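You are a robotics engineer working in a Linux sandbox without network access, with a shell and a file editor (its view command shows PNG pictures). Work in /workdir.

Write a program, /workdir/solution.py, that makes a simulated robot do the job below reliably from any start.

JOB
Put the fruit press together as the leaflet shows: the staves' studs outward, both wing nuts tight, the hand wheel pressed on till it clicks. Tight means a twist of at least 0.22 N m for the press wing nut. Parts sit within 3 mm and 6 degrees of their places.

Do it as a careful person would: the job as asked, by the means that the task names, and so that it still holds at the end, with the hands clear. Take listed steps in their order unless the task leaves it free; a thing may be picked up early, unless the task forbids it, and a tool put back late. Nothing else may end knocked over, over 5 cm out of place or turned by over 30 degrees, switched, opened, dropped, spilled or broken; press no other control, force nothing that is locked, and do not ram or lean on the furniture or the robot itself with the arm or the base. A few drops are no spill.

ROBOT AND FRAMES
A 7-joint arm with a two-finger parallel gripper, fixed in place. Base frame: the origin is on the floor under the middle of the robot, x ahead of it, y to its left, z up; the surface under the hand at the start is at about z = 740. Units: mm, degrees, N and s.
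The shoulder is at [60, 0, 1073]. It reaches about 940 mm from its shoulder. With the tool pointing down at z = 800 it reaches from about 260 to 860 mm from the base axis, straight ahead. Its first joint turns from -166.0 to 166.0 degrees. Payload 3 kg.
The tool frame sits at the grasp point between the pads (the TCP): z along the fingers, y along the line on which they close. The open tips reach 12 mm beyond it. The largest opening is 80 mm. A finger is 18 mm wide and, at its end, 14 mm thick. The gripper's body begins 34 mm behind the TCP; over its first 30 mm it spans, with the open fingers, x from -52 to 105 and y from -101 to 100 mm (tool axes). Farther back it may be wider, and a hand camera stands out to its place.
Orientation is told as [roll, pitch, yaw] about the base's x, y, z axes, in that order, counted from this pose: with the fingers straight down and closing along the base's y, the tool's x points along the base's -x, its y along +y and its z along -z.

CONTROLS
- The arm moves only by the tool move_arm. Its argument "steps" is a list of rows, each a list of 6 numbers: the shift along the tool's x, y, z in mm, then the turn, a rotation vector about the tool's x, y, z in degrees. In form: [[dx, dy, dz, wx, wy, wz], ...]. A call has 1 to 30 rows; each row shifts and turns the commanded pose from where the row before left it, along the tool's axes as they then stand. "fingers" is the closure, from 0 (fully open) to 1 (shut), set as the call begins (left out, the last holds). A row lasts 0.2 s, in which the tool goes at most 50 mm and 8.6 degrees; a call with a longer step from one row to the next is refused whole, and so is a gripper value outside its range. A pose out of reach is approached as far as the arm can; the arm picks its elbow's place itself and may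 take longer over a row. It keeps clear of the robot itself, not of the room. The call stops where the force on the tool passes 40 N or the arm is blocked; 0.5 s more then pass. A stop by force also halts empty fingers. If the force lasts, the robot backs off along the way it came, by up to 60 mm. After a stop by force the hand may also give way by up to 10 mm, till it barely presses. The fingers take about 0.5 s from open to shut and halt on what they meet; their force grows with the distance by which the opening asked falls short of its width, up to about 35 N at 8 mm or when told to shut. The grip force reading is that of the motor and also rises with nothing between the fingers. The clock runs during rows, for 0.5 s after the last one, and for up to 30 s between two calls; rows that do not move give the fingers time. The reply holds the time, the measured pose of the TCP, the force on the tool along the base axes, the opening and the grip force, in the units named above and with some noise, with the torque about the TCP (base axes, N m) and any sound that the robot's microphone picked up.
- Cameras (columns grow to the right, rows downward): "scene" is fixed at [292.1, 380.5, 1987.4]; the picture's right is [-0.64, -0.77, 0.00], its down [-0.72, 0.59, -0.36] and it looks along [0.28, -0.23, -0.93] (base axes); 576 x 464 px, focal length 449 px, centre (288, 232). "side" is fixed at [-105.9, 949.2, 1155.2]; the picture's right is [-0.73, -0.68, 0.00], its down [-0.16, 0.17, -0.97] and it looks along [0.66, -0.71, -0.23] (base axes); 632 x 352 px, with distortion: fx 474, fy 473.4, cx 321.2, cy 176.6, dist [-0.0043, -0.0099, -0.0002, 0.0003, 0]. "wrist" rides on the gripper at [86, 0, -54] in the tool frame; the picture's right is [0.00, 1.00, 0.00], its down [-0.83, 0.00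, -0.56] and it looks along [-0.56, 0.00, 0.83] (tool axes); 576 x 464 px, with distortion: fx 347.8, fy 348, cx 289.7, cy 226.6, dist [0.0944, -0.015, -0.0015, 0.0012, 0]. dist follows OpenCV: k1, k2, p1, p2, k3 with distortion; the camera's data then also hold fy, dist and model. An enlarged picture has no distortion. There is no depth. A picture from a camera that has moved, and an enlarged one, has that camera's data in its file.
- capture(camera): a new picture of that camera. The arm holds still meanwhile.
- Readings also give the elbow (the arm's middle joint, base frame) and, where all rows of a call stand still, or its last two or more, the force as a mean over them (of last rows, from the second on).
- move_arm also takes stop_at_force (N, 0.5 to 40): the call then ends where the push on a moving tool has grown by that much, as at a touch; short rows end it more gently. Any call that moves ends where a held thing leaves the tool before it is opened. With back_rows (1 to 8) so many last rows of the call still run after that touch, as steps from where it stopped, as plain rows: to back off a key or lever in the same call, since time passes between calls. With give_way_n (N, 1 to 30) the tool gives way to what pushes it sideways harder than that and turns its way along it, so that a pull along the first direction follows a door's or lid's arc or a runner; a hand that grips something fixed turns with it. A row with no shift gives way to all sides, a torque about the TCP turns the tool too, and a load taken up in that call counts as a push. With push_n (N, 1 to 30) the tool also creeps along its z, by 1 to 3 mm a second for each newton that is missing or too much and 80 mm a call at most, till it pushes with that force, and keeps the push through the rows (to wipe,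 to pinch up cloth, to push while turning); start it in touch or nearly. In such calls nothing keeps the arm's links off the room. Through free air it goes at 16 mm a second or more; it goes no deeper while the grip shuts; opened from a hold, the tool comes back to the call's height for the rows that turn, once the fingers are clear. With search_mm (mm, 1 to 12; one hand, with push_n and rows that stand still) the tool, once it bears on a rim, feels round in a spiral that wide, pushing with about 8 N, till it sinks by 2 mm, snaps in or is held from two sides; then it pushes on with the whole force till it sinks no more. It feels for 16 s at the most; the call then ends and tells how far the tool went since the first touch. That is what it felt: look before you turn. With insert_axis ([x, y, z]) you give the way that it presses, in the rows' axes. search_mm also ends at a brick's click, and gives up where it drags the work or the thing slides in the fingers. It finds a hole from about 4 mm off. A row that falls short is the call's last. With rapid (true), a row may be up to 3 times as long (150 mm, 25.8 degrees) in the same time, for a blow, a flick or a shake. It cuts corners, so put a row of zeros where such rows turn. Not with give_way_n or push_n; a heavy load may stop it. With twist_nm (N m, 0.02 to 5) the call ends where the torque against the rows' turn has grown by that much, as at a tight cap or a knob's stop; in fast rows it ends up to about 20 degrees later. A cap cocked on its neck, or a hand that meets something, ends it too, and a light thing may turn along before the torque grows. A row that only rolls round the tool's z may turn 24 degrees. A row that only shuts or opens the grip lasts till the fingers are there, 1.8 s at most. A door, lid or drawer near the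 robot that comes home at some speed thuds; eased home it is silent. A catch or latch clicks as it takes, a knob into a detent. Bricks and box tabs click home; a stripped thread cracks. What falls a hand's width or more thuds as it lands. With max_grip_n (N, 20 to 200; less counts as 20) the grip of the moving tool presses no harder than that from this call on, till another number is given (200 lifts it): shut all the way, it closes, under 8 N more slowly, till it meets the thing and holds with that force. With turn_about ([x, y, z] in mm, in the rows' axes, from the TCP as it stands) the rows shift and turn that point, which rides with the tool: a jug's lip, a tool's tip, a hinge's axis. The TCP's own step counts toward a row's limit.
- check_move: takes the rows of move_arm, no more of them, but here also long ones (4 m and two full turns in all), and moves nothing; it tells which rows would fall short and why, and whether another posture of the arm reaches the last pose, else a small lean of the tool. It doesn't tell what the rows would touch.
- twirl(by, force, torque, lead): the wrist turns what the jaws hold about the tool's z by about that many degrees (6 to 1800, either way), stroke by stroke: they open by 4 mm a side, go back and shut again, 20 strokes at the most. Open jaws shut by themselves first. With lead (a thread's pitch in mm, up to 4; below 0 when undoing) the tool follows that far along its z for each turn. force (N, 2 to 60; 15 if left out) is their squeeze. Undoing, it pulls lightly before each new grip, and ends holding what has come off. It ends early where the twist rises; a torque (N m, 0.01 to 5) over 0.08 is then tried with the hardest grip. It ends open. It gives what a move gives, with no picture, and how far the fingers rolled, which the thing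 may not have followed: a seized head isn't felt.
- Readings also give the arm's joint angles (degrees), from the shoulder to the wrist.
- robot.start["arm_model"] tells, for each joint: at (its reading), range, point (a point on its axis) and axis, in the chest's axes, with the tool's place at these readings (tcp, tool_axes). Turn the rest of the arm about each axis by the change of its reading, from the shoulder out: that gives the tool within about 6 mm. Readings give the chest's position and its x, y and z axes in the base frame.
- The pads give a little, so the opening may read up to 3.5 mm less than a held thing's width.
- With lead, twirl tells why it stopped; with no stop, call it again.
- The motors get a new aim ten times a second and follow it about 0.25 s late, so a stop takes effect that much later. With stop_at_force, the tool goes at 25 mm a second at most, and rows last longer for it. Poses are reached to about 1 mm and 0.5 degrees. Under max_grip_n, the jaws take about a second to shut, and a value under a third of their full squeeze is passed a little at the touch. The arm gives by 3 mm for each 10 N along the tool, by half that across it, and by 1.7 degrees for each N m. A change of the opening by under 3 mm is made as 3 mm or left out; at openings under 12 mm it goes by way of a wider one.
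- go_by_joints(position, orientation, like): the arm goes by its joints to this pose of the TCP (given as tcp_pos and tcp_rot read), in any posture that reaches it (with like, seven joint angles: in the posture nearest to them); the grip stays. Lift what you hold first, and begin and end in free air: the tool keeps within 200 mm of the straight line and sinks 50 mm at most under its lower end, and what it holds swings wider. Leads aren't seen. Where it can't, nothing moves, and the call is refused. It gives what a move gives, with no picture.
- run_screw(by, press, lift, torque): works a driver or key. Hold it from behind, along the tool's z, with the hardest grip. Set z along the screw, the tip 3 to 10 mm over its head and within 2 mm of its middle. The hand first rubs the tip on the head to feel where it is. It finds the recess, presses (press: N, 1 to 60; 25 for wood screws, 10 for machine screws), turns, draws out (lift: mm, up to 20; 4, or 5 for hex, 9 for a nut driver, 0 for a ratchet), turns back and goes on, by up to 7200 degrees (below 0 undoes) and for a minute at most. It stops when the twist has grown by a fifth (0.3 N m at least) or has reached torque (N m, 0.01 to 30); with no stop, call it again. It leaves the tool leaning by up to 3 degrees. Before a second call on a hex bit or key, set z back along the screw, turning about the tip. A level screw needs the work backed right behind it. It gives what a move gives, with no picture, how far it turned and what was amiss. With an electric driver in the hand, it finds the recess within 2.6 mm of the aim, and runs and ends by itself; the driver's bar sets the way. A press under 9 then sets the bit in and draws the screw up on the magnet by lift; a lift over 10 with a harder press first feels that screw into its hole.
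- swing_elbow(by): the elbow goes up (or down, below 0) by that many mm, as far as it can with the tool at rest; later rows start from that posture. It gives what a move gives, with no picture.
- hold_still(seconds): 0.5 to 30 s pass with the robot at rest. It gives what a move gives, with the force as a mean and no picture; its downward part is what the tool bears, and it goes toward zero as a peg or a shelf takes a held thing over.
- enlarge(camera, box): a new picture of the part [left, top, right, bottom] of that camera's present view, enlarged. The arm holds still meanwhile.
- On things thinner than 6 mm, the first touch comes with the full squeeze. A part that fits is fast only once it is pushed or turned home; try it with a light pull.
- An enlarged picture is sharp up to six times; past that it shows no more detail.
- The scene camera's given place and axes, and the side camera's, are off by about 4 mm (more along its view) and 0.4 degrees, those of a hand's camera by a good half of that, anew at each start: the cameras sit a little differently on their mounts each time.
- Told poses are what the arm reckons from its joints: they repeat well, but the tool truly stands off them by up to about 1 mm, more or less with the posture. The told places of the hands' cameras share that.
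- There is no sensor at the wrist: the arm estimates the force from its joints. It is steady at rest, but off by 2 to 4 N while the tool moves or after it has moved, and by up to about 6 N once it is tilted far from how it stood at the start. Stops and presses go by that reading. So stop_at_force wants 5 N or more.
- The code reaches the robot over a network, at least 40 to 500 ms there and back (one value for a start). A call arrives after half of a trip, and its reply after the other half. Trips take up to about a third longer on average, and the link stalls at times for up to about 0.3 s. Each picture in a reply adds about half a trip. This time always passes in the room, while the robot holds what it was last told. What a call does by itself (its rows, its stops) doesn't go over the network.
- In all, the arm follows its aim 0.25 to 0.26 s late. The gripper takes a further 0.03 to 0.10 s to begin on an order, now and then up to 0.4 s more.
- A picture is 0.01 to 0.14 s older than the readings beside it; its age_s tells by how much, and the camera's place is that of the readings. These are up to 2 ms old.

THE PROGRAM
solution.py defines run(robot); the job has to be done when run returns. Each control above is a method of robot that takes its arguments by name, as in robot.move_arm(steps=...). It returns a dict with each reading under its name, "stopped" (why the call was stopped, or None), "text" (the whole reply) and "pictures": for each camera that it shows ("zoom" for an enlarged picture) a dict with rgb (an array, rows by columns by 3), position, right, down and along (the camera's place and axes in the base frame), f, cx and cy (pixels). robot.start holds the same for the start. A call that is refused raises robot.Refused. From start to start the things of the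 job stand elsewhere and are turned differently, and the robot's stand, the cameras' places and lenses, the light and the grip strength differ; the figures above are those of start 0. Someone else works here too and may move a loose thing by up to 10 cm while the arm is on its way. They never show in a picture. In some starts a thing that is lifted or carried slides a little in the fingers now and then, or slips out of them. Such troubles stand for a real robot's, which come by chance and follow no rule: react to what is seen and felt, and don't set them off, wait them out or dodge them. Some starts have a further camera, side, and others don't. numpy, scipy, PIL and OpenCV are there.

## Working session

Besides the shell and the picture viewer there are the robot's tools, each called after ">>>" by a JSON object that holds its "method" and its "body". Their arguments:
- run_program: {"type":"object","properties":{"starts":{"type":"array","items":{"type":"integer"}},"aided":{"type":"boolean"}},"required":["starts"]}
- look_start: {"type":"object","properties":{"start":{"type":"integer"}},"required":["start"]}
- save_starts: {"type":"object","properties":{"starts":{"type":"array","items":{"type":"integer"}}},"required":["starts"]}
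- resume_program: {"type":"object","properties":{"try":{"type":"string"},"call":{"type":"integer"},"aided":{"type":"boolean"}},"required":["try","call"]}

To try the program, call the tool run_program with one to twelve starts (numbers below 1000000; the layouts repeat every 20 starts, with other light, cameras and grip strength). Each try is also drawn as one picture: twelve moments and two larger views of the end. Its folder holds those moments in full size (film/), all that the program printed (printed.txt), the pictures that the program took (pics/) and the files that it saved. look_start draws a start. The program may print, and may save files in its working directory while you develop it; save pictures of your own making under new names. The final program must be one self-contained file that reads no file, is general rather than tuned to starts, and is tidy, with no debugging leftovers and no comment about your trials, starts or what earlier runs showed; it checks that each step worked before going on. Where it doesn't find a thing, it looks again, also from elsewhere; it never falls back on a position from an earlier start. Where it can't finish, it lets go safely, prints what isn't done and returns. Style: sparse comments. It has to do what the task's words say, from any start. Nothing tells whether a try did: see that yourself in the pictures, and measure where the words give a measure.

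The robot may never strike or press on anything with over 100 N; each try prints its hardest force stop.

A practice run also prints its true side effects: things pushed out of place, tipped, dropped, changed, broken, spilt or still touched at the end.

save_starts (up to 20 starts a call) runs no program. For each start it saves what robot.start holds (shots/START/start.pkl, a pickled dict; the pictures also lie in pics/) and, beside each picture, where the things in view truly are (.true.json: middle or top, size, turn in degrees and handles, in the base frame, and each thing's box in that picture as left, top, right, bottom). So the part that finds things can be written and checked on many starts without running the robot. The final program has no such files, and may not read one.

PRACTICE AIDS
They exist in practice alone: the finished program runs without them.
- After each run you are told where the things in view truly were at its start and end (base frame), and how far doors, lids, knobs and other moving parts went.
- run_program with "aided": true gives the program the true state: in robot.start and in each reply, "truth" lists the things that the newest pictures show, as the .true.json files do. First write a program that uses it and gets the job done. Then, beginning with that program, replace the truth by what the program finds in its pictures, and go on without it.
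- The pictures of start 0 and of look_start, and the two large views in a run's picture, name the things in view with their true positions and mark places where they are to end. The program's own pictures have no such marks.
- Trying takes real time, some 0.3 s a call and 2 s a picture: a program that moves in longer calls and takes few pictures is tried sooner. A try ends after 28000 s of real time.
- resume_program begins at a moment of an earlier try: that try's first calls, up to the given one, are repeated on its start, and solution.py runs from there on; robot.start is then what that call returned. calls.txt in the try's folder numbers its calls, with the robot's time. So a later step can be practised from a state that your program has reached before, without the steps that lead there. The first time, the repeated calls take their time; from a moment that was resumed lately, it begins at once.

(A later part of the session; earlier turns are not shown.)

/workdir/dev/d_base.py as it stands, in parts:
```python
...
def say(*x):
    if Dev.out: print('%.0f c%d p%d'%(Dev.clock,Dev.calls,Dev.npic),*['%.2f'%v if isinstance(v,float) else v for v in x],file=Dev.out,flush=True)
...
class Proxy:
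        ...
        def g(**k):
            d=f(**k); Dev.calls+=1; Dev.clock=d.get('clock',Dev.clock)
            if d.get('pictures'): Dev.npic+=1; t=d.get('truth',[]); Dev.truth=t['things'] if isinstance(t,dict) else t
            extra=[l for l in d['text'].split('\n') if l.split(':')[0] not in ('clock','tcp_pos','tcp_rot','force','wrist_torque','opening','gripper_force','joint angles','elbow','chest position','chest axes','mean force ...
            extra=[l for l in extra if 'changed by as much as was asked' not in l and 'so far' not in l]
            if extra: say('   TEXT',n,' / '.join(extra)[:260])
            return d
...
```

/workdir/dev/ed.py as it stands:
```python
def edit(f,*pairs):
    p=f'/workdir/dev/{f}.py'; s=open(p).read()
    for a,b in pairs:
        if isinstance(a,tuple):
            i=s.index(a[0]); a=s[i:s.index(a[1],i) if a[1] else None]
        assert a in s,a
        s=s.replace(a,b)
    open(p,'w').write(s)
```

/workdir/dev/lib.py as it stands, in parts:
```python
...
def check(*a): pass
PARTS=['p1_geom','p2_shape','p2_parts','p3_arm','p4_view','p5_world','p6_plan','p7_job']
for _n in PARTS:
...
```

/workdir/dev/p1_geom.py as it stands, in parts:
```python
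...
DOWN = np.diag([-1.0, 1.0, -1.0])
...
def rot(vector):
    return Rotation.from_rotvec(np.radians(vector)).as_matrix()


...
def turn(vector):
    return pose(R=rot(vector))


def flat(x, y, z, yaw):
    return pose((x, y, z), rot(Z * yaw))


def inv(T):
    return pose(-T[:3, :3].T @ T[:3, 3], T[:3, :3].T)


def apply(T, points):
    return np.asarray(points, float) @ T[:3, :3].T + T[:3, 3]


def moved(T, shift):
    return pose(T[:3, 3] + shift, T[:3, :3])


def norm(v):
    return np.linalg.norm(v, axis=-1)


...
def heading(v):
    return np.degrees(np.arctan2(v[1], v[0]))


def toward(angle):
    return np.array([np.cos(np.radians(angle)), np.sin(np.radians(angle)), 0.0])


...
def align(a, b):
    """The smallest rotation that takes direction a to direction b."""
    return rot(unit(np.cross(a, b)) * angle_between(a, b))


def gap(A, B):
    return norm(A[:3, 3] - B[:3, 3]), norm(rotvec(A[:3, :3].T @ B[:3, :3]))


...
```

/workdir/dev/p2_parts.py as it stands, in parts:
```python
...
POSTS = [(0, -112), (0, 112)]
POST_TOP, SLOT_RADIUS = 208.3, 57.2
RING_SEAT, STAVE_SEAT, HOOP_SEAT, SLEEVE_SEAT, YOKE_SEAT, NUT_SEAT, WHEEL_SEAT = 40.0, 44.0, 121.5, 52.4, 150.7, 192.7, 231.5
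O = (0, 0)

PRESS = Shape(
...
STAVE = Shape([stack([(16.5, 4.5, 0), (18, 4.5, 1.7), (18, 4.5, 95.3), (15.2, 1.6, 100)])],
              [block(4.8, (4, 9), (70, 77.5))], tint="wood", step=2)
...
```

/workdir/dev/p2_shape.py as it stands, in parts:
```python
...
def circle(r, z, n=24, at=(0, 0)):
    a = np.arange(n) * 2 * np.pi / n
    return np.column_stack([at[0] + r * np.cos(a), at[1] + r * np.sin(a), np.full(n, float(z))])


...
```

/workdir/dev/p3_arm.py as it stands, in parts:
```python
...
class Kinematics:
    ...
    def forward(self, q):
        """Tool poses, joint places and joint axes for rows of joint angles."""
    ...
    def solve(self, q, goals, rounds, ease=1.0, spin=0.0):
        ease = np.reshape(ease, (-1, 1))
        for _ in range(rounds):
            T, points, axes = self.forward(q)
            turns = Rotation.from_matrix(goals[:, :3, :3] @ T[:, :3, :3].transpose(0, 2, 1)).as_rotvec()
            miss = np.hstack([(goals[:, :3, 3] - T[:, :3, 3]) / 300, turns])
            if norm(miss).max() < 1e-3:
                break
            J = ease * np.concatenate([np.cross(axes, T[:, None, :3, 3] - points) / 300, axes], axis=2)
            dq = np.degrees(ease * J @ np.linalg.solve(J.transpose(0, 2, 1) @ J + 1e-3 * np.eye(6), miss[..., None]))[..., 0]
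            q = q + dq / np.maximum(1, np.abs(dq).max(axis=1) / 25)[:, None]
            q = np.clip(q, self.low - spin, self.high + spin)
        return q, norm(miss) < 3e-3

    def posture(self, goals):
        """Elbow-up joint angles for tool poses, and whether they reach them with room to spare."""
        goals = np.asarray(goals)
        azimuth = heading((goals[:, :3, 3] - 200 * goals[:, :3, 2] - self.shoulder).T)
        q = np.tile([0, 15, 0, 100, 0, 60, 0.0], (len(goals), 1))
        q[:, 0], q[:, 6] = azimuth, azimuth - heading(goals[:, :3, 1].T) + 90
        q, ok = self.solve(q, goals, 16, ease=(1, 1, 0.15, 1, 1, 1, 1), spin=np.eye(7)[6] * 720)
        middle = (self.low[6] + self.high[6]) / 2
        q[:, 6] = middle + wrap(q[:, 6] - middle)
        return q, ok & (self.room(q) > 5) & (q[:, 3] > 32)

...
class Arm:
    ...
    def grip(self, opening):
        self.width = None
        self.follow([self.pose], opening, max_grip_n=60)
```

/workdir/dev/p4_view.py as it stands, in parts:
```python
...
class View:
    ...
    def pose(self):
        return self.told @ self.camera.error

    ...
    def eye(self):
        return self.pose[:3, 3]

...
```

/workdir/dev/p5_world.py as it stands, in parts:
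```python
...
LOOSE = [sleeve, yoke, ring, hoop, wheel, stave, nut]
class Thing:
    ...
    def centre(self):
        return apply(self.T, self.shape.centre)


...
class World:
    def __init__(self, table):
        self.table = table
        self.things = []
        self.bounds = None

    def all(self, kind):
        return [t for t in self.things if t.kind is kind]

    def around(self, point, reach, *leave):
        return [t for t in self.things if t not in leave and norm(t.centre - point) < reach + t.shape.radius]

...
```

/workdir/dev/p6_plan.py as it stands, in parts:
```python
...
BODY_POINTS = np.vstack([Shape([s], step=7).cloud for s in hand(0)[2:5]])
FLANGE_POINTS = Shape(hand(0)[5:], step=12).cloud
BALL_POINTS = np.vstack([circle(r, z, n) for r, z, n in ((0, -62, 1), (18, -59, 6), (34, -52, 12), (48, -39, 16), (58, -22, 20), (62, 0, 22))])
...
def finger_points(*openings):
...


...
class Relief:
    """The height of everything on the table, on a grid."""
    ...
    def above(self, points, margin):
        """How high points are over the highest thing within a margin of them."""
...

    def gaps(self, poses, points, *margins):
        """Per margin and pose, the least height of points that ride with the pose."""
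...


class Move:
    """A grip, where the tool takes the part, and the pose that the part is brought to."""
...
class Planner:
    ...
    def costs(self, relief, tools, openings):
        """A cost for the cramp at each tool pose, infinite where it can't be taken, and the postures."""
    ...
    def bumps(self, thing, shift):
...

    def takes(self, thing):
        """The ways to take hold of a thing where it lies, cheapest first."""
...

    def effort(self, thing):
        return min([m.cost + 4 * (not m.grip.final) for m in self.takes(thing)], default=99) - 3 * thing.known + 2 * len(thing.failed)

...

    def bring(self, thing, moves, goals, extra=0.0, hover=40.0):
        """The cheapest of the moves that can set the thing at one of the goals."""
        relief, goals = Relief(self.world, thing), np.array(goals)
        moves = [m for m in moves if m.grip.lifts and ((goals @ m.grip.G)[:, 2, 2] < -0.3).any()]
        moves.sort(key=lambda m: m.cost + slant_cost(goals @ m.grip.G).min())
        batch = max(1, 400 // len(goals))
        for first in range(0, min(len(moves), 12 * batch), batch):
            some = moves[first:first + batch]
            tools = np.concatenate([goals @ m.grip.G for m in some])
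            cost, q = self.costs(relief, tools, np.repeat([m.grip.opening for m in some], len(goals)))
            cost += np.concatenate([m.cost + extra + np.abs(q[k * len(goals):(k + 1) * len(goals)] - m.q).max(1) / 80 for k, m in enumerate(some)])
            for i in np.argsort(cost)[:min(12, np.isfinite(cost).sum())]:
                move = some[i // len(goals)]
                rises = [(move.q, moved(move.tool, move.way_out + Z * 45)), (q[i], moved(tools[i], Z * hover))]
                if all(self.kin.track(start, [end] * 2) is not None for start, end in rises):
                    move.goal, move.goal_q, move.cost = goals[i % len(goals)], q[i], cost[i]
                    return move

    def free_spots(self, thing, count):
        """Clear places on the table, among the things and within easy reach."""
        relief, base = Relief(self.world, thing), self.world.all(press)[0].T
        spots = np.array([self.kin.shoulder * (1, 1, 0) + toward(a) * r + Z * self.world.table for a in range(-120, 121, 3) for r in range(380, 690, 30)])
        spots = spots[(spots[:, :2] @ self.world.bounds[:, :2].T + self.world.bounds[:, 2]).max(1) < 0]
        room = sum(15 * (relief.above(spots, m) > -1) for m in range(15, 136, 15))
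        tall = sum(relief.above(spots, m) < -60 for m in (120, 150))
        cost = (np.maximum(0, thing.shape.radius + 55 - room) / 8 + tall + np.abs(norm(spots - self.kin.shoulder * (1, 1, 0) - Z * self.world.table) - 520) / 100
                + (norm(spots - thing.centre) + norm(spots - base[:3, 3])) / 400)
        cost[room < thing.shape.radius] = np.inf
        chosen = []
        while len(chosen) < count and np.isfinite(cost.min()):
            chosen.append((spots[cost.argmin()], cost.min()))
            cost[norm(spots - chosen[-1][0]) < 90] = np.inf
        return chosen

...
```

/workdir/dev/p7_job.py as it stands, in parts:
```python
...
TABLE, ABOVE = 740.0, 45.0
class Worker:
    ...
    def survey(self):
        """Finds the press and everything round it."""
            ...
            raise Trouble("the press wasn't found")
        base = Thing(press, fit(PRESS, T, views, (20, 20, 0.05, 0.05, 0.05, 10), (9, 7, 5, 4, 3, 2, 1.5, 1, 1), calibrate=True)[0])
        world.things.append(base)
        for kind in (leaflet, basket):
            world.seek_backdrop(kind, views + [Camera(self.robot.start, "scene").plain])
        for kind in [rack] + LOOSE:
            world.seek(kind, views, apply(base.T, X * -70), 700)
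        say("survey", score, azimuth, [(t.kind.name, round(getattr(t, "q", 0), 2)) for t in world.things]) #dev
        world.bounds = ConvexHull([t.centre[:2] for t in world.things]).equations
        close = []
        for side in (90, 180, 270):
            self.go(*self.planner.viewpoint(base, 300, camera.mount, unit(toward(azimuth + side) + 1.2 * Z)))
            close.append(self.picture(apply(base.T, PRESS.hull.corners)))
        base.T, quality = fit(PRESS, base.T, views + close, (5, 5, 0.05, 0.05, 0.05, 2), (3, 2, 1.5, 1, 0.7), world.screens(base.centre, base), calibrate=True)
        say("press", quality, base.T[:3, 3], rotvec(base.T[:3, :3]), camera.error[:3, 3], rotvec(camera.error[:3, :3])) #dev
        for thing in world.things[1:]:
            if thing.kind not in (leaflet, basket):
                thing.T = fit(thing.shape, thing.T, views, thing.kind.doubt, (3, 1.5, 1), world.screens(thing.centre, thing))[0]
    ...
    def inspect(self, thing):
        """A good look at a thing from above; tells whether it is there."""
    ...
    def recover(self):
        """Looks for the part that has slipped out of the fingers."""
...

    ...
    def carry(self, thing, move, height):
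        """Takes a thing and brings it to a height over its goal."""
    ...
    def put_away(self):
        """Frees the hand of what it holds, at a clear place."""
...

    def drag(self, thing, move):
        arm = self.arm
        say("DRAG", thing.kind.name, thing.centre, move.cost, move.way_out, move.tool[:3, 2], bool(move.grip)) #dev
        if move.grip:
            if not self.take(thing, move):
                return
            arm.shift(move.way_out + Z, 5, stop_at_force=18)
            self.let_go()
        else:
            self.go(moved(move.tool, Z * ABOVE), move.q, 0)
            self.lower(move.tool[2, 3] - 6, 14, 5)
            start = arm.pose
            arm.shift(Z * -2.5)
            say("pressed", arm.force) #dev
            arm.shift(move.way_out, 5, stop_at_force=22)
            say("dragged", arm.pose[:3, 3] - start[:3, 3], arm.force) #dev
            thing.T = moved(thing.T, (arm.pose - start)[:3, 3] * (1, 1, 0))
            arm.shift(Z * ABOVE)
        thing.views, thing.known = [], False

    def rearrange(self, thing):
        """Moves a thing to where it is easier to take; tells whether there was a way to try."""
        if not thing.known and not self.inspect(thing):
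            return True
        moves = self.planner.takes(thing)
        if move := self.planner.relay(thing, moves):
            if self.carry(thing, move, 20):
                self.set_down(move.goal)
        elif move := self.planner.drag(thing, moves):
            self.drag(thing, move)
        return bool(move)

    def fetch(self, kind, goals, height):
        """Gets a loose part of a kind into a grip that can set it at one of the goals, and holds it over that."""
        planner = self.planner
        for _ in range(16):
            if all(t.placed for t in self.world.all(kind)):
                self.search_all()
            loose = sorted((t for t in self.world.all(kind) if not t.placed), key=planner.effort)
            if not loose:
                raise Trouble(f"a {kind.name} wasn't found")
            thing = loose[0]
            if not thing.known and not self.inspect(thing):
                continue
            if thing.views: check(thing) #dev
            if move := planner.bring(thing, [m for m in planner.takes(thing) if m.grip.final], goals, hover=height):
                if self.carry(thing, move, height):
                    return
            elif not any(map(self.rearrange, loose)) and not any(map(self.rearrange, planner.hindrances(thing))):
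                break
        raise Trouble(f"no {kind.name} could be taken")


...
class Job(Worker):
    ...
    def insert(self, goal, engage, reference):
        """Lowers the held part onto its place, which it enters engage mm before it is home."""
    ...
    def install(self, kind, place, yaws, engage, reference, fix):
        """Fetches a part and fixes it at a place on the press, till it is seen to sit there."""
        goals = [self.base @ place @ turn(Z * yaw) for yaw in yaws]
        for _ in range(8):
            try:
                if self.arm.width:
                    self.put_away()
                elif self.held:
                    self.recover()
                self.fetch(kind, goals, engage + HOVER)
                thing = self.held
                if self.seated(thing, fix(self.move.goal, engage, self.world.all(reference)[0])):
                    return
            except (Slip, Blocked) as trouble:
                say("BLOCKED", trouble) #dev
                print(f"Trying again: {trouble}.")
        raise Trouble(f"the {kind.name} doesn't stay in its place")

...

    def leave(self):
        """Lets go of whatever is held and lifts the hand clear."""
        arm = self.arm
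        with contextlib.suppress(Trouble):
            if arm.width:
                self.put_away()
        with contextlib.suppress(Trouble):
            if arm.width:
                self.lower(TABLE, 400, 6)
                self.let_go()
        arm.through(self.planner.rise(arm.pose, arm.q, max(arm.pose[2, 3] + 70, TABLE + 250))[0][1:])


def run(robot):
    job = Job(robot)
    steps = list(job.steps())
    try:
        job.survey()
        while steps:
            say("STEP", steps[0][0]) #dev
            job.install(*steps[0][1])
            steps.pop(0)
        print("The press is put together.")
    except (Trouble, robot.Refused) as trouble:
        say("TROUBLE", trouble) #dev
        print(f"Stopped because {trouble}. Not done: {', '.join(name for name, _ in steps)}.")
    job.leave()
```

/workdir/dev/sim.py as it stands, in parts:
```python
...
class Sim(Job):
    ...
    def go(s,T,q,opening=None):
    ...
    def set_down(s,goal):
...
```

View /tmp/a.png

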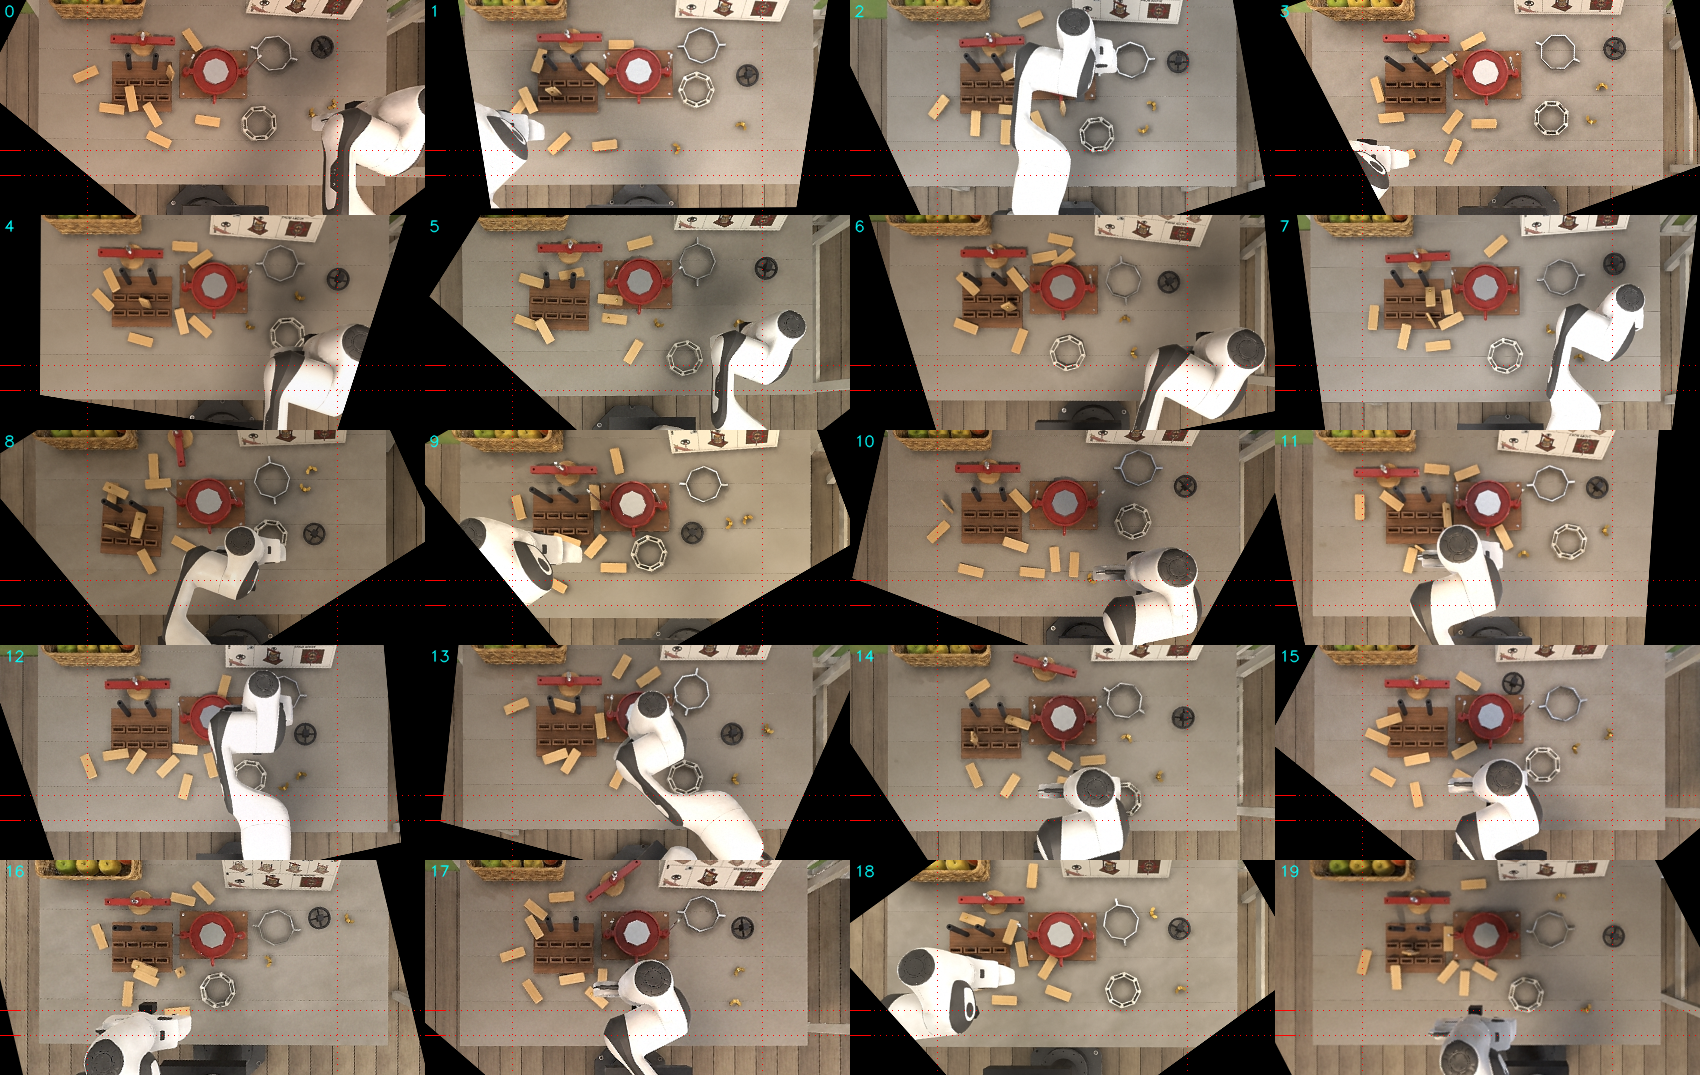

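```bash
cd /workdir; cp -r dev /tmp/dev_backup_ctx; cat > /tmp/e1.py <<'E'
import sys; sys.path.insert(0,'/workdir/dev')
from ed import edit
edit('p3_arm',
(('        ease = np.reshape(ease, (-1, 1))','    def posture('),
'''        ease, q, busy = np.reshape(ease, (-1, 1)), np.array(q, float), np.arange(len(q))
        left = np.zeros(len(q))
        for _ in range(rounds):
            T, points, axes = self.forward(q[busy])
            turns = Rotation.from_matrix(goals[busy, :3, :3] @ T[:, :3, :3].transpose(0, 2, 1)).as_rotvec()
            miss = np.hstack([(goals[busy, :3, 3] - T[:, :3, 3]) / 300, turns])
            J = ease * np.concatenate([np.cross(axes, T[:, None, :3, 3] - points) / 300, axes], axis=2)
            dq = np.degrees(ease * J @ np.linalg.solve(J.transpose(0, 2, 1) @ J + 1e-3 * np.eye(6), miss[..., None]))[..., 0]
            q[busy] = np.clip(q[busy] + dq / np.maximum(1, np.abs(dq).max(axis=1) / 25)[:, None], self.low - spin, self.high + spin)
            left[busy] = norm(miss)
            busy = busy[norm(miss) > 1e-3]
            if not len(busy):
                break
        return q, left < 3e-3

'''))
edit('p2_parts',
('O = (0, 0)\n','BENCH = (-350, 100), (-580, 580)  # well within the table top, from the press that is screwed to it\nO = (0, 0)\n'))
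edit('p5_world',
('        self.bounds = None\n',''),
('    def around(self','''    def loose(self):
        return [t for t in self.things if t.kind in LOOSE and not t.placed]

    @contextlib.contextmanager
    def supposing(self, gone, added=()):
        real = self.things
        self.things = [t for t in real if t not in gone] + list(added)
        try:
            yield
        finally:
            self.things = real

    def around(self'''))
edit('p6_plan',
(('    def effort(self','    def bring('),
'''    def lifts(self, thing):
        return [m for m in self.takes(thing) if m.grip.lifts]

    def effort(self, thing):
        return min([m.cost + 4 * (not m.grip.final) for m in self.lifts(thing)], default=99) - 3 * thing.known + 2 * len(thing.failed)

    def hindrances(self, thing, plan):
        """The fewest loose neighbours that have to go before a plan is found for a thing."""
        def works(gone):
            with self.world.supposing(gone):
                return plan(thing)

        near = [t for t in self.world.around(thing.centre, 220, thing) if t in self.world.loose()]
        if not near or not works(near):
            return []
        gone = list(near)
        for other in sorted(near, key=lambda t: -self.effort(t) - 5 * (t.kind is not stave) - norm(t.centre - thing.centre) / 20):
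            if works([t for t in gone if t is not other]):
                gone.remove(other)
        return gone[::-1]

    def relay(self, thing, moves, places=None):
        """A move that sets the thing upright at a free spot, fit to go on to one of the places, or else one that gets it nearer to that."""
        spots, relief = self.free_spots(thing, 4) if moves else [], Relief(self.world, thing)
        leans = (0, 12, -12, 22, -22) if thing.kind is nut else (0,)
        options = [[(turn(X * lean), abs(lean) / 10) for lean in leans]]
        if thing.kind is stave:
            options.append([(turn(X * 90), 0), (turn(X * -90), 0)])
        if thing.T[2, 2] < 0.95:
            options.append([(pose(R=thing.T[:3, :3]), 0)])
        for rests in options if spots else ():
            goals, extra = [], []
            for (rest, price), (spot, cost), yaw in itertools.product(rests, spots, range(0, 360, 45)):
                lift = -apply(rest, thing.shape.centre) * (1, 1, 0) - Z * apply(rest, thing.shape.hull.corners)[:, 2].min()
                goals, extra = goals + [flat(*spot, yaw) @ moved(rest, lift)], extra + [price + cost]
            if places is not None and thing.kind is stave and rests is options[0]:
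                finals = np.array([g.G for g in self.grips[stave] if g.final])
                onward = self.costs(relief, places[0] @ finals, [20] * len(finals))[0]
                extra += np.array([(onward + self.costs(relief, goal @ finals, [20] * len(finals))[0]).min() for goal in goals])
            if move := self.bring(thing, moves, goals, np.array(extra)):
                return move

    def touches(self, thing):
        """Tool poses in which the shut fingertips rest on a lying thing, with their costs."""
        own, tips = Relief(self.world, *[t for t in self.world.things if t is not thing]), finger_points(0)
        spots = apply(thing.T, {stave: [(x, 0, z) for x in (0, -11, 11) for z in (50, 30, 70, 12, 88)],
                                yoke: circle(40, 12, 12)}.get(thing.kind, [thing.shape.centre]))
        out, tools, extra = heading(thing.centre - self.kin.shoulder), [], []
        sides = [(0, 0)] + [(lean, side) for lean in (12, 20, 27, 34, 41) for side in (0, 20, -20, 45, -45, 75, -75, 120, -120)]
        for (lean, side), spin in itertools.product(sides, range(0, 360, 45)):
            R = rot(Z * (out + side)) @ rot(Y * -lean) @ rot(Z * spin) @ DOWN
            heights = tips @ R[2]
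            toe = R @ tips[heights < heights.min() + 0.3].mean(0)
            tools += [pose(spot - toe, R) for spot in spots]
            extra += [norm(spot - thing.centre) / 20 + spin % 90 / 45 for spot in spots]
        tools = np.array(tools)
        tools[:, 2, 3] -= own.gaps(tools, tips[tips[:, 2] > 0], 0)[0]
        cost, q = self.costs(Relief(self.world, thing), tools, [0] * len(tools))
        return [Move(None, tools[i], q[i], cost[i] + extra[i], None) for i in np.flatnonzero(np.isfinite(cost))]

    def lure(self, thing):
        """A function of a thing's level shift: how far it then is from where it could be lifted off the bare table."""
        relief, rest, pitch = Relief(self.world, *self.world.loose()), thing.T, 20
        if thing.kind is stave and abs(rest[2, 1]) > 0.6:
            rest = pose(thing.centre, align(rest[:3, 1], Z * rest[2, 1])) @ pose(-thing.centre) @ rest
        shifts = pitch * np.mgrid[-11.0:12, -11:12, :1].reshape(3, -1).T
        floor = np.array([moved(rest, shift) for shift in shifts])
        cloud = apply(rest, thing.shape.cloud)
        floor[:, 2, 3] -= relief.gaps(floor, thing.shape.cloud[::3], 0)[0]
        free = floor[:, 2, 3] - rest[2, 3] < 2 + apply(thing.T, thing.shape.hull.corners)[:, 2].max() - cloud[:, 2].max()
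        grips = [g for g in self.grips[thing.kind] if g.lifts and (rest @ g.G)[2, 2] < -0.5 and abs((rest @ g.G)[2, 1]) < 0.3]
        grips = [grips[i] for i in np.random.default_rng(0).permutation(len(grips))[:40]]
        tools = floor[free][:, None] @ np.array([g.G for g in grips])
        counts = np.isfinite(self.costs(relief, tools, [g.opening for g in grips] * len(tools))[0]).reshape(len(tools), -1).sum(1)
        way = np.full(len(shifts), 999.0)
        way[free] = np.where(counts, 80 / np.sqrt(counts + 0.1), 999)
        way, steps = way.reshape(23, 23), -pitch * norm(np.mgrid[-1:2, -1:2].T)
        for _ in range(25):
            way = np.minimum(way, ndimage.grey_erosion(way, structure=steps) + 40 * ~free.reshape(23, 23))
        return lambda shift: ndimage.map_coordinates(way, shift[:2, None] / pitch + 11, order=1, mode="nearest")[0]

    def drag(self, thing, lure):
        """A move that slides a thing, gripped or under the fingertips, toward where it can be lifted."""
        moves = self.takes(thing)
        if thing.kind is yoke or thing.centre[2] < self.world.table + 40:
            moves += self.touches(thing)
        moves.sort(key=lambda m: m.cost)
        moves = moves[:40] + moves[40::1 + len(moves) // 80]
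        tools, openings = np.array([m.tool for m in moves]), np.array([m.grip.width if m.grip else 0 for m in moves])
        relief, now, found = Relief(self.world, thing), lure(Z * 0), []
        for angle in range(0, 360, 15) if moves else ():
            shifts = [toward(angle) * d for d in range(10, 161, 10)]
            shifts = shifts[:next((k for k, shift in enumerate(shifts) if self.bumps(thing, shift)), None)]
            cramp, alive = np.array([m.cost for m in moves]), np.arange(len(moves))
            for k, shift in enumerate(shifts[:np.argmin([now - 12] + [lure(s) for s in shifts])]):
                cramp[alive] += self.costs(relief, pose(shift) @ tools[alive], openings[alive])[0] / 20
                alive = np.flatnonzero(np.isfinite(cramp))
                if not len(alive):
                    break
                if k and lure(shift) < now - 12:
                    found.append((cramp.min() + lure(shift) / 6, moves[cramp.argmin()], shift))
        found.sort(key=lambda f: f[0])
        start, best = thing.T, None
        for cost, move, shift in found[:12]:
            thing.T = moved(start, shift)
            cost -= min(5, len(self.lifts(thing)) / 2)
            thing.T = start
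            if best is None or cost < best.cost:
                best = Move(move.grip, move.tool, move.q, cost, shift)
        return best

'''),
(('        spots = np.array([self.kin.shoulder * (1, 1, 0) + toward(a)','        room = '),
'''        spots = apply(base, [(x, y, 0) for x in np.arange(*BENCH[0], 25) for y in np.arange(*BENCH[1], 25)])
        radius = norm((spots - self.kin.shoulder)[:, :2])
'''),
(('        cost = (np.maximum(0, thing.shape.radius + 55','        chosen = []'),
'''        cost = np.maximum(0, thing.shape.radius + 65 - room) / 8 + tall + np.abs(radius - 500) / 100 + norm(spots - thing.centre) / 500
        cost[(room < thing.shape.radius) | (radius < 370) | (radius > 700)] = np.inf
'''),
)
edit('p7_job',
('        world.bounds = ConvexHull([t.centre[:2] for t in world.things]).equations\n',''),
(('    def rearrange(self','    def fetch('),
'''    def free_up(self, things, places=None, depth=2):
        """Does one thing that makes one of the things easier to take; tells whether there was anything to try."""
        planner = self.planner
        for thing in things:
            if not thing.known and not self.inspect(thing):
                return True
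            if move := planner.relay(thing, planner.lifts(thing), places):
                if self.carry(thing, move, 20):
                    self.set_down(move.goal)
                return True
        for thing in things if depth else ():
            if self.free_up(planner.hindrances(thing, lambda t: len(planner.lifts(t)) > 2), None, depth - 1):
                return True
        for thing in things:
            lure = planner.lure(thing)
            if move := planner.drag(thing, lure):
                self.drag(thing, move)
                return True
            if depth and self.free_up(planner.hindrances(thing, lambda t: planner.drag(t, lure)), None, depth - 1):
                return True
        return False

'''),
('            elif not any(map(self.rearrange, loose)) and not any(map(self.rearrange, planner.hindrances(thing))):\n','            elif not self.free_up(loose, goals):\n'),
('    def leave(self):','''    def awkward(self):
        """The loose parts that will be hard to take when their turn comes."""
        world, built, gone, found = self.world, [], [], []
        for kind, steps in itertools.groupby(self.steps(), lambda step: step[1][0]):
            parts, loose = [Thing(kind, self.base @ step[1][1] @ turn(Z * step[1][2][0])) for step in steps], [t for t in world.loose() if t.kind is kind]
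            for thing in loose:
                with world.supposing([t for t in gone + loose if t is not thing], built + parts * (kind is stave)):
                    found += [thing] * (len(self.planner.lifts(thing)) < 3)
            built, gone = built + parts, gone + loose
        return sorted(found, key=self.planner.effort)

    def prepare(self):
        """Brings forward whatever the growing press would put out of reach."""
        for _ in range(50):
            try:
                self.empty_hand()
                if not self.free_up(self.awkward()):
                    return
            except (Slip, Blocked) as trouble:
                say("BLOCKED", trouble) #dev
                print(f"Trying again: {trouble}.")

    def leave(self):'''),
('''                if self.arm.width:
                    self.put_away()
                elif self.held:
                    self.recover()
                self.fetch(''','''                self.empty_hand()
                self.fetch('''),
('    def drag(self, thing, move):\n        arm','''    def empty_hand(self):
        if self.arm.width:
            self.put_away()
        elif self.held:
            self.recover()

    def drag(self, thing, move):
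        arm'''),
('        job.survey()\n','        job.survey()\n        job.prepare()\n'),
)
E
cat dev/ed.py; python3 /tmp/e1.py; grep -n "bounds" dev/*.py | head -20
```

```text
def edit(f,*pairs):
    p=f'/workdir/dev/{f}.py'; s=open(p).read()
    for a,b in pairs:
        if isinstance(a,tuple):
            i=s.index(a[0]); a=s[i:s.index(a[1],i) if a[1] else None]
        assert a in s,a
        s=s.replace(a,b)
    open(p,'w').write(s)
dev/d_base.py:15:    st=dict(things=[(t.kind.name,t.T,t.placed) for t in job.world.things],bounds=job.world.bounds,error=job.camera.error,table=job.camera.table,start=Dev.start,calls=Dev.calls,q=job.arm.q,pose=job.arm.pose)
dev/d_base.py:32:    job.world.bounds,job.camera.error,job.camera.table=st['bounds'],st['error'],st['table']
dev/lib.py:29:    W.bounds=ConvexHull([t.centre[:2] for t in W.things]).equations
dev/lib.py:43:    st=pickle.load(open(f'/workdir/runs/{run}/ck{c}.pkl','rb')); W=World(740.); W.bounds=st['bounds']
dev/sim.py:9:        s.world.bounds=ConvexHull([t.centre[:2] for t in s.world.things]).equations
```

```bash
cd /workdir; cat > /tmp/e2.py <<'E'
import sys; sys.path.insert(0,'/workdir/dev')
from ed import edit
edit('d_base',('bounds=job.world.bounds,',''),("job.world.bounds,job.camera.error,job.camera.table=st['bounds'],st['error']","job.camera.error,job.camera.table=st['error']"))
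edit('lib',("; W.bounds=st['bounds']",''))
edit('sim',("        s.go(moved(move.tool,Z*ABOVE),move.q); thing.T=moved(thing.T,move.way_out); thing.known=False\n",
"""        s.go(moved(move.tool,Z*ABOVE),move.q); thing.T=moved(thing.T,move.way_out); thing.known=False
        if thing.kind is stave and abs(thing.T[2,1])>0.6:
            rest=pose(thing.centre, align(thing.T[:3, 1], Z * thing.T[2, 1])) @ pose(-thing.centre) @ thing.T
            g=Relief(s.world,thing).gaps(rest[None],STAVE.cloud,0)[0,0]
            if g>-0.5: thing.T=moved(rest,-Z*g)
        s.arm.pose=moved(move.tool,move.way_out+Z*ABOVE); s.arm.q=s.arm.kin.solve(move.q[None],s.arm.pose[None],10)[0][0]
"""),
("        for name,args in list(s.steps())","        name='prep'; s.prepare(); s.log.append('|')\n        for name,args in list(s.steps())"),
("[:900]","[:1100]"),
("    lib.print=lambda *a: None\n",""),
)
E
python3 /tmp/e2.py; export OMP_NUM_THREADS=1; (timeout 560 python3 dev/sim.py 2 4 5 8 > /tmp/s0.txt 2>&1 & timeout 560 python3 dev/sim.py 11 13 10 18 > /tmp/s1.txt 2>&1; wait); cat /tmp/s0.txt /tmp/s1.txt
```

```text
/workdir/dev/p6_plan.py:176: RuntimeWarning: invalid value encountered in arcsin
  slope = np.degrees(np.arcsin(tool[2, 1]))
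2 FAIL stave 8: no stave could be taken 31s sle(718,235)5>(340,520) | rin(453,-140)2* sta(545,-10)3* sta(700,188)3>(501,-143)L sta(466,-179)8>(464,-180) sta(466,-179)3* sta(564,488)8>(467,-177) sta(466,-179)3* sta(464,223)8>(467,-180) sta(466,-179)4* sta(498,92)9>(464,-180) sta(466,-179)2* sta(550,198)7>(416,198) sta(416,195)2* sta(500,342)7>(417,344) sta(415,345)3*
4 OK 48s sle(716,437)6>(340,569) DRAGt stave(806,152)+(23,-86) sta(829,65)19>(426,-344)L DRAGt stave(858,215)+(-28,7) sta(829,223)22>(565,-455)L | rin(507,-191)2* sta(621,361)3* sta(722,501)7>(517,-206) sta(515,-205)4* sta(565,-405)7>(517,-206) sta(515,-205)3* sta(645,537)8>(518,-205) sta(515,-205)2* sta(487,387)7>(392,368) sta(390,369)2* sta(390,-380)7>(392,-378) sta(390,-380)2* sta(540,152)4>(390,319)L sta(390,369)6>(392,368) sta(390,369)3* sta(562,226)16>(414,346) sta(415,344)2* hoo(790,-162)7>(490,-255) hoo(490,-255)1* sle(340,569)5* sle(717,335)4* yok(818,425)3* nut(545,-43)12>(515,-200) nut(515,-200)5* nut(661,-239)11>(512,-208) nut(512,-208)5* whe(733,-395)2*
5 FAIL stave 8: no stave could be taken 52s sle(691,461)5>(365,295) DRAGt stave(555,193)+(-144,38) DRAGt stave(854,89)+(0,-60) | rin(395,-83)3* sta(707,523)6>(480,-190)L sta(515,-154)6>(513,-156) sta(515,-154)2* sta(425,118)7>(513,-156) sta(515,-154)3* sta(628,210)4>(550,-119)L sta(515,-154)10>(516,-153) sta(515,-154)4* sta(507,470)8>(341,468) sta(340,470)3* sta(541,544)3>(305,434)L sta(340,470)6>(341,468) sta(340,470)2* sta(410,232)4>(375,434)L sta(340,470)8>(338,471) sta(340,470)2* sta(854,29)5>(480,-119)L sta(515,-154)7>(515,-152) sta(515,-154)3*
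8 FAIL yoke: no yoke could be taken 33s sta(770,209)7>(339,369)L | rin(556,-235)2* sta(585,356)3* sta(339,419)6>(341,418) sta(339,419)3* sta(461,252)9>(366,393) sta(364,394)2* sta(602,277)3>(314,394)L sta(364,394)8>(363,396) sta(364,394)3* sta(839,225)4>(314,394)L sta(364,394)6>(366,393) sta(364,394)3* sta(527,106)9>(364,397) sta(364,394)2* sta(741,372)6>(364,344)L sta(364,394)8>(363,396) sta(364,394)2* sta(725,387)3>(414,394)L sta(364,394)6>(367,394) sta(364,394)3* hoo(782,-244)7>(389,-380) hoo(389,-380)2* sle(660,260)4* sle(667,360)4*
11 OK 55s DRAGt stave(835,252)+(-25,14) sle(714,284)5>(340,544) DRAGt stave(820,132)+(20,-77) sta(841,54)6>(339,-455)L DRAGt stave(648,210)+(-57,-15) | rin(546,-273)2* sta(809,267)6>(489,-205)L sta(489,-255)7>(489,-253) sta(489,-255)3* sta(498,292)7>(491,-257) sta(489,-255)4* sta(473,355)6>(416,342) sta(415,344)2* sta(590,195)3>(379,308)L sta(415,344)9>(416,342) sta(415,344)4* sta(339,-405)7>(339,-407) sta(339,-405)2* sta(686,558)4>(379,379)L sta(415,344)7>(416,342) sta(415,344)4* sta(706,428)4>(415,394)L sta(415,344)7>(416,342) sta(415,344)3* sta(565,-14)10>(488,-257) sta(489,-255)4* hoo(778,-200)8* sle(340,544)5* sle(715,385)4* yok(810,445)4* nut(498,-94)10>(514,-201) nut(514,-201)5* nut(593,-422)9>(443,-327) nut(443,-327)5* whe(766,-390)2*
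/workdir/dev/p6_plan.py:176: RuntimeWarning: invalid value encountered in arcsin
  slope = np.degrees(np.arcsin(tool[2, 1]))
Trying again: there is no free way.
Trying again: there is no free way.
Trying again: there is no free way.
Trying again: there is no free way.
Trying again: there is no free way.
Trying again: there is no free way.
Trying again: there is no free way.
Trying again: there is no free way.
13 FAIL stave 5: the stave doesn't stay in its place 59s sta(642,-564)4>(591,108)L sle(744,-269)6>(-45,-528) DRAGt stave(748,-517)+(-28,-28) DRAGt stave(934,-111)+(-113,113) DRAGt stave(719,-545)+(-48,-12) sta(671,-558)19>(767,143)L | rin(258,-379)2* sta(555,73)7>(555,70) sta(555,73)2* sta(821,1)8>(557,74) sta(555,73)3* sta(732,179)5>(557,71) sta(555,73)3* sta(449,-198)7>(557,71) sta(555,73)4* sta(625,-108)8>(555,75) sta(555,73)4>(555,75) sta(555,73)3>(555,75) sta(555,73)3>(555,75) sta(555,73)3>(555,75) sta(555,73)3>(555,75) sta(555,73)3>(555,75) sta(555,73)3>(555,75) sta(555,73)3
10 OK 58s sle(717,536)6>(466,-279) DRAGt stave(706,370)+(20,34) sle(716,435)10>(616,-254) DRAGt stave(585,695)+(-112,-65) DRAGt yoke(825,497)+(-20,-34) | rin(625,-72)2* sta(674,653)6>(589,-80) sta(591,-79)2* sta(726,404)5>(626,-43)L sta(591,-79)8>(589,-80) sta(591,-79)3* sta(472,630)13>(593,-79) sta(591,-79)3* sta(478,234)7>(589,-80) sta(591,-79)3* sta(425,324)5>(367,368) sta(365,370)2* sta(456,158)8>(367,372) sta(365,370)2* sta(432,567)7>(367,393) sta(365,395)3* sta(534,391)13>(414,347) sta(415,345)2* hoo(838,-92)7>(616,-79) hoo(616,-79)1* sle(616,-254)4* sle(466,-279)5* yok(805,462)4* nut(438,-13)10>(538,-132) nut(538,-132)5* nut(399,91)10>(440,315) nut(440,315)6* whe(769,-283)1*
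18 FAIL stave 8: no stave could be taken 54s sle(699,177)4>(365,394) DRAGg yoke(825,169)+(0,-90) sle(698,277)6>(540,469) hoo(746,-334)10>(340,-530) nut(784,-461)10>(637,-368)L | rin(477,-342)2* sta(436,126)8>(464,-282) sta(465,-280)2* sta(465,-85)6>(464,-282) sta(465,-280)3* sta(498,204)10>(467,-279) sta(465,-280)3* sta(570,-47)3>(430,-245)L sta(465,-280)7>(467,-279) sta(465,-280)2* sta(754,255)9>(415,-280)L sta(465,-280)8>(467,-279) sta(465,-280)3* sta(706,101)9>(467,-282) sta(465,-280)3* sta(620,59)8>(430,-245)L sta(465,-280)7>(465,-278) sta(465,-280)3*
```

```bash
cd /workdir; cat > /tmp/k.py <<'E'
import sys; sys.path.insert(0,'/workdir/dev')
from sim import *
def why(P,relief,tools,op=0):
    tools=np.array(tools); f=relief.gaps(tools,finger_points(op),1.5)[0]>0.8; b=relief.gaps(tools,BODY_POINTS,4.5)[0]>2.5
    q,ok=P.kin.posture(tools); fl=relief.gaps(tools,FLANGE_POINTS,12)[0]>9
    balls=P.kin.balls(q); clear=np.array([relief.above(balls[:,k,None]+BALL_POINTS,12).min(1)>9 for k in range(8)])
    print(len(tools),'fing',f.sum(),'body',(f&b).sum(),'ik',ok.sum(),'ik&hand',(ok&f&b).sum(),'+flange',(ok&f&b&fl).sum(),'balls',(clear&(ok&f&b&fl)).sum(1),'all',(clear.all(0)&ok&f&b&fl).sum())
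    return q,ok&f&b,balls
for n,i in ((2,16),(18,12),(8,6),(19,11),(4,16)):
    s=Sim(n); W=s.world; P=s.planner; t=W.things[i]
    with W.supposing([u for u in W.loose() if u is not t]):
        oc=P.costs; got={}
        def spy(relief,tools,op): got['a']=(relief,tools); return oc(relief,tools,op)
        P.costs=spy; T=P.touches(t); P.costs=oc
        print(n,t.kind.name,apply(inv(s.base),t.centre).round(),'touches',len(T),'takes',len(P.takes(t)),[(u.kind.name,apply(inv(s.base),u.T[:3,3]).round()) for u in W.things[1:3]]); q,ok,balls=why(P,*got['a'])
        w=apply(inv(s.base),balls[ok,0]); 
        # clearance of balls to posts
        B=apply(inv(s.base),balls[ok].reshape(-1,3)).reshape(-1,8,3)
        d=np.min([np.hypot(norm(B[...,:2]-p),np.maximum(0,B[...,2]-POST_TOP)) for p in POSTS],axis=(0,2))-4
        o=np.argsort(-d)[:400:80]; print('  best post clearance',d[o].round(),w[o].round().tolist())
E
OMP_NUM_THREADS=1 python3 /tmp/k.py
```

```text
2 stave [224. 125.   7.] touches 0 takes 0 [('leaflet', array([ 195., -257.,    0.])), ('basket', array([325., 447.,  -0.]))]
5520 fing 5520 body 3837 ik 949 ik&hand 601 +flange 533 balls [ 26  12 295  66 533 533 533 533] all 0
  best post clearance [73. 51. 45. 40. 35.] [[48.0, 172.0, 189.0], [55.0, 114.0, 178.0], [56.0, 82.0, 189.0], [40.0, 95.0, 166.0], [39.0, 105.0, 175.0]]
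18 stave [239. 120.   7.] touches 2 takes 0 [('leaflet', array([ 216., -216.,    0.])), ('basket', array([325., 412.,   0.]))]
5520 fing 5520 body 1955 ik 856 ik&hand 458 +flange 400 balls [ 18  86 340  97 400 400 400 400] all 2
  best post clearance [83. 58. 53. 47. 38.] [[71.0, 162.0, 194.0], [64.0, 87.0, 202.0], [57.0, 119.0, 155.0], [48.0, 95.0, 192.0], [36.0, 134.0, 162.0]]
8 yoke [266. 121.  50.] touches 0 takes 0 [('leaflet', array([ 237., -319.,    0.])), ('basket', array([324., 438.,   1.]))]
4416 fing 4416 body 3012 ik 230 ik&hand 192 +flange 191 balls [ 34  20  82   0 191 191 191 191] all 0
  best post clearance [66. 42. 27.] [[73.0, 26.0, 199.0], [45.0, 102.0, 180.0], [70.0, 73.0, 204.0]]
19 stave [205.  53.  12.] touches 5 takes 0 [('leaflet', array([ 216., -257.,   -0.])), ('basket', array([324., 447.,   1.]))]
5520 fing 5520 body 2458 ik 626 ik&hand 114 +flange 88 balls [82 65  6 85 88 88 88 88] all 5
  best post clearance [87. 40.] [[22.0, -17.0, 159.0], [27.0, -5.0, 132.0]]
4 stave [167. 116.   7.] touches 4 takes 0 [('leaflet', array([ 195., -185.,    0.])), ('basket', array([324., 438.,   0.]))]
5520 fing 5520 body 2965 ik 2358 ik&hand 1075 +flange 868 balls [ 64   8  26 229 868 868 868 868] all 4
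  best post clearance [99. 43. 39. 36. 33.] [[4.0, 3.0, 176.0], [5.0, 58.0, 180.0], [30.0, 76.0, 184.0], [37.0, 71.0, 199.0], [43.0, 39.0, 195.0]]
```

```bash
cd /workdir; cat > /tmp/k2.py <<'E'
import sys; sys.path.insert(0,'/workdir/dev')
from sim import *
s=Sim(2); W=s.world; P=s.planner; t=W.things[16]
print(apply(inv(s.base),apply(t.T,[(0,0,12),(0,0,88)])))
spot=max(apply(t.T,[(0,0,12),(0,0,88)]),key=lambda p:p[1]); out=heading(spot-P.kin.shoulder); print(norm((spot-P.kin.shoulder)[:2]))
for lean in (20,27,34,41,48):
  for side in (0,-20,-45):
    R = rot(Z * (out + side)) @ rot(Y * -lean) @ DOWN; T=pose(spot+Z*16,R)
    q,ok=P.kin.posture(T[None]); F=P.kin.forward(q)
    print(lean,side,ok[0],q[0].round(),gap(F[0][0],T)[0].round(1),apply(inv(s.base),P.kin.balls(q)[0,0]).round())
E
OMP_NUM_THREADS=1 python3 /tmp/k2.py
```

```text
[[240.35  90.41   5.63]
 [207.07 158.44  11.9 ]]
853.1545727133099
20 0 True [11. 79.  0. 41.  0. 40. -0.] 0.0 [ 57. 125. 192.]
20 -20 True [ 12.  81.  -0.  36. -10.  44.  27.] 0.0 [ 59. 138. 196.]
20 -45 False [ 13.  84.  -1.  29. -17.  54.  56.] 11.2 [ 60. 157. 209.]
27 0 True [11. 74.  0. 54.  0. 25. -0.] 0.0 [ 39. 121. 172.]
27 -20 True [ 12.  75.  -1.  51. -18.  30.  34.] 0.0 [ 44. 131. 181.]
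27 -45 False [ 14.  87.  -1.  26. -25.  51.  61.] 0.7 [ 56. 164. 195.]
34 0 True [11. 72.  0. 60.  0. 13. -0.] 0.0 [ 23. 118. 150.]
34 -20 True [ 11.  73.  -2.  57. -29.  21.  45.] 0.0 [ 35. 120. 167.]
34 -45 True [ 14.  79.  -1.  42. -37.  41.  73.] 0.0 [ 49. 163. 188.]
41 0 True [11. 73.  0. 64.  0.  3. -0.] 0.0 [  9. 116. 126.]
41 -20 True [ 11.  73.  -3.  58. -47.  14.  62.] 0.0 [ 33. 106. 160.]
41 -45 True [ 15.  77.  -2.  47. -50.  38.  84.] 0.0 [ 43. 164. 182.]
48 0 True [11. 75.  0. 64. -0. -7.  0.] 0.0 [ -1. 114. 101.]
48 -20 True [ 11.  74.  -5.  56. -69.  12.  84.] 0.0 [ 39.  97. 164.]
48 -45 True [ 15.  76.  -2.  49. -63.  37.  96.] 0.0 [ 38. 168. 177.]
```

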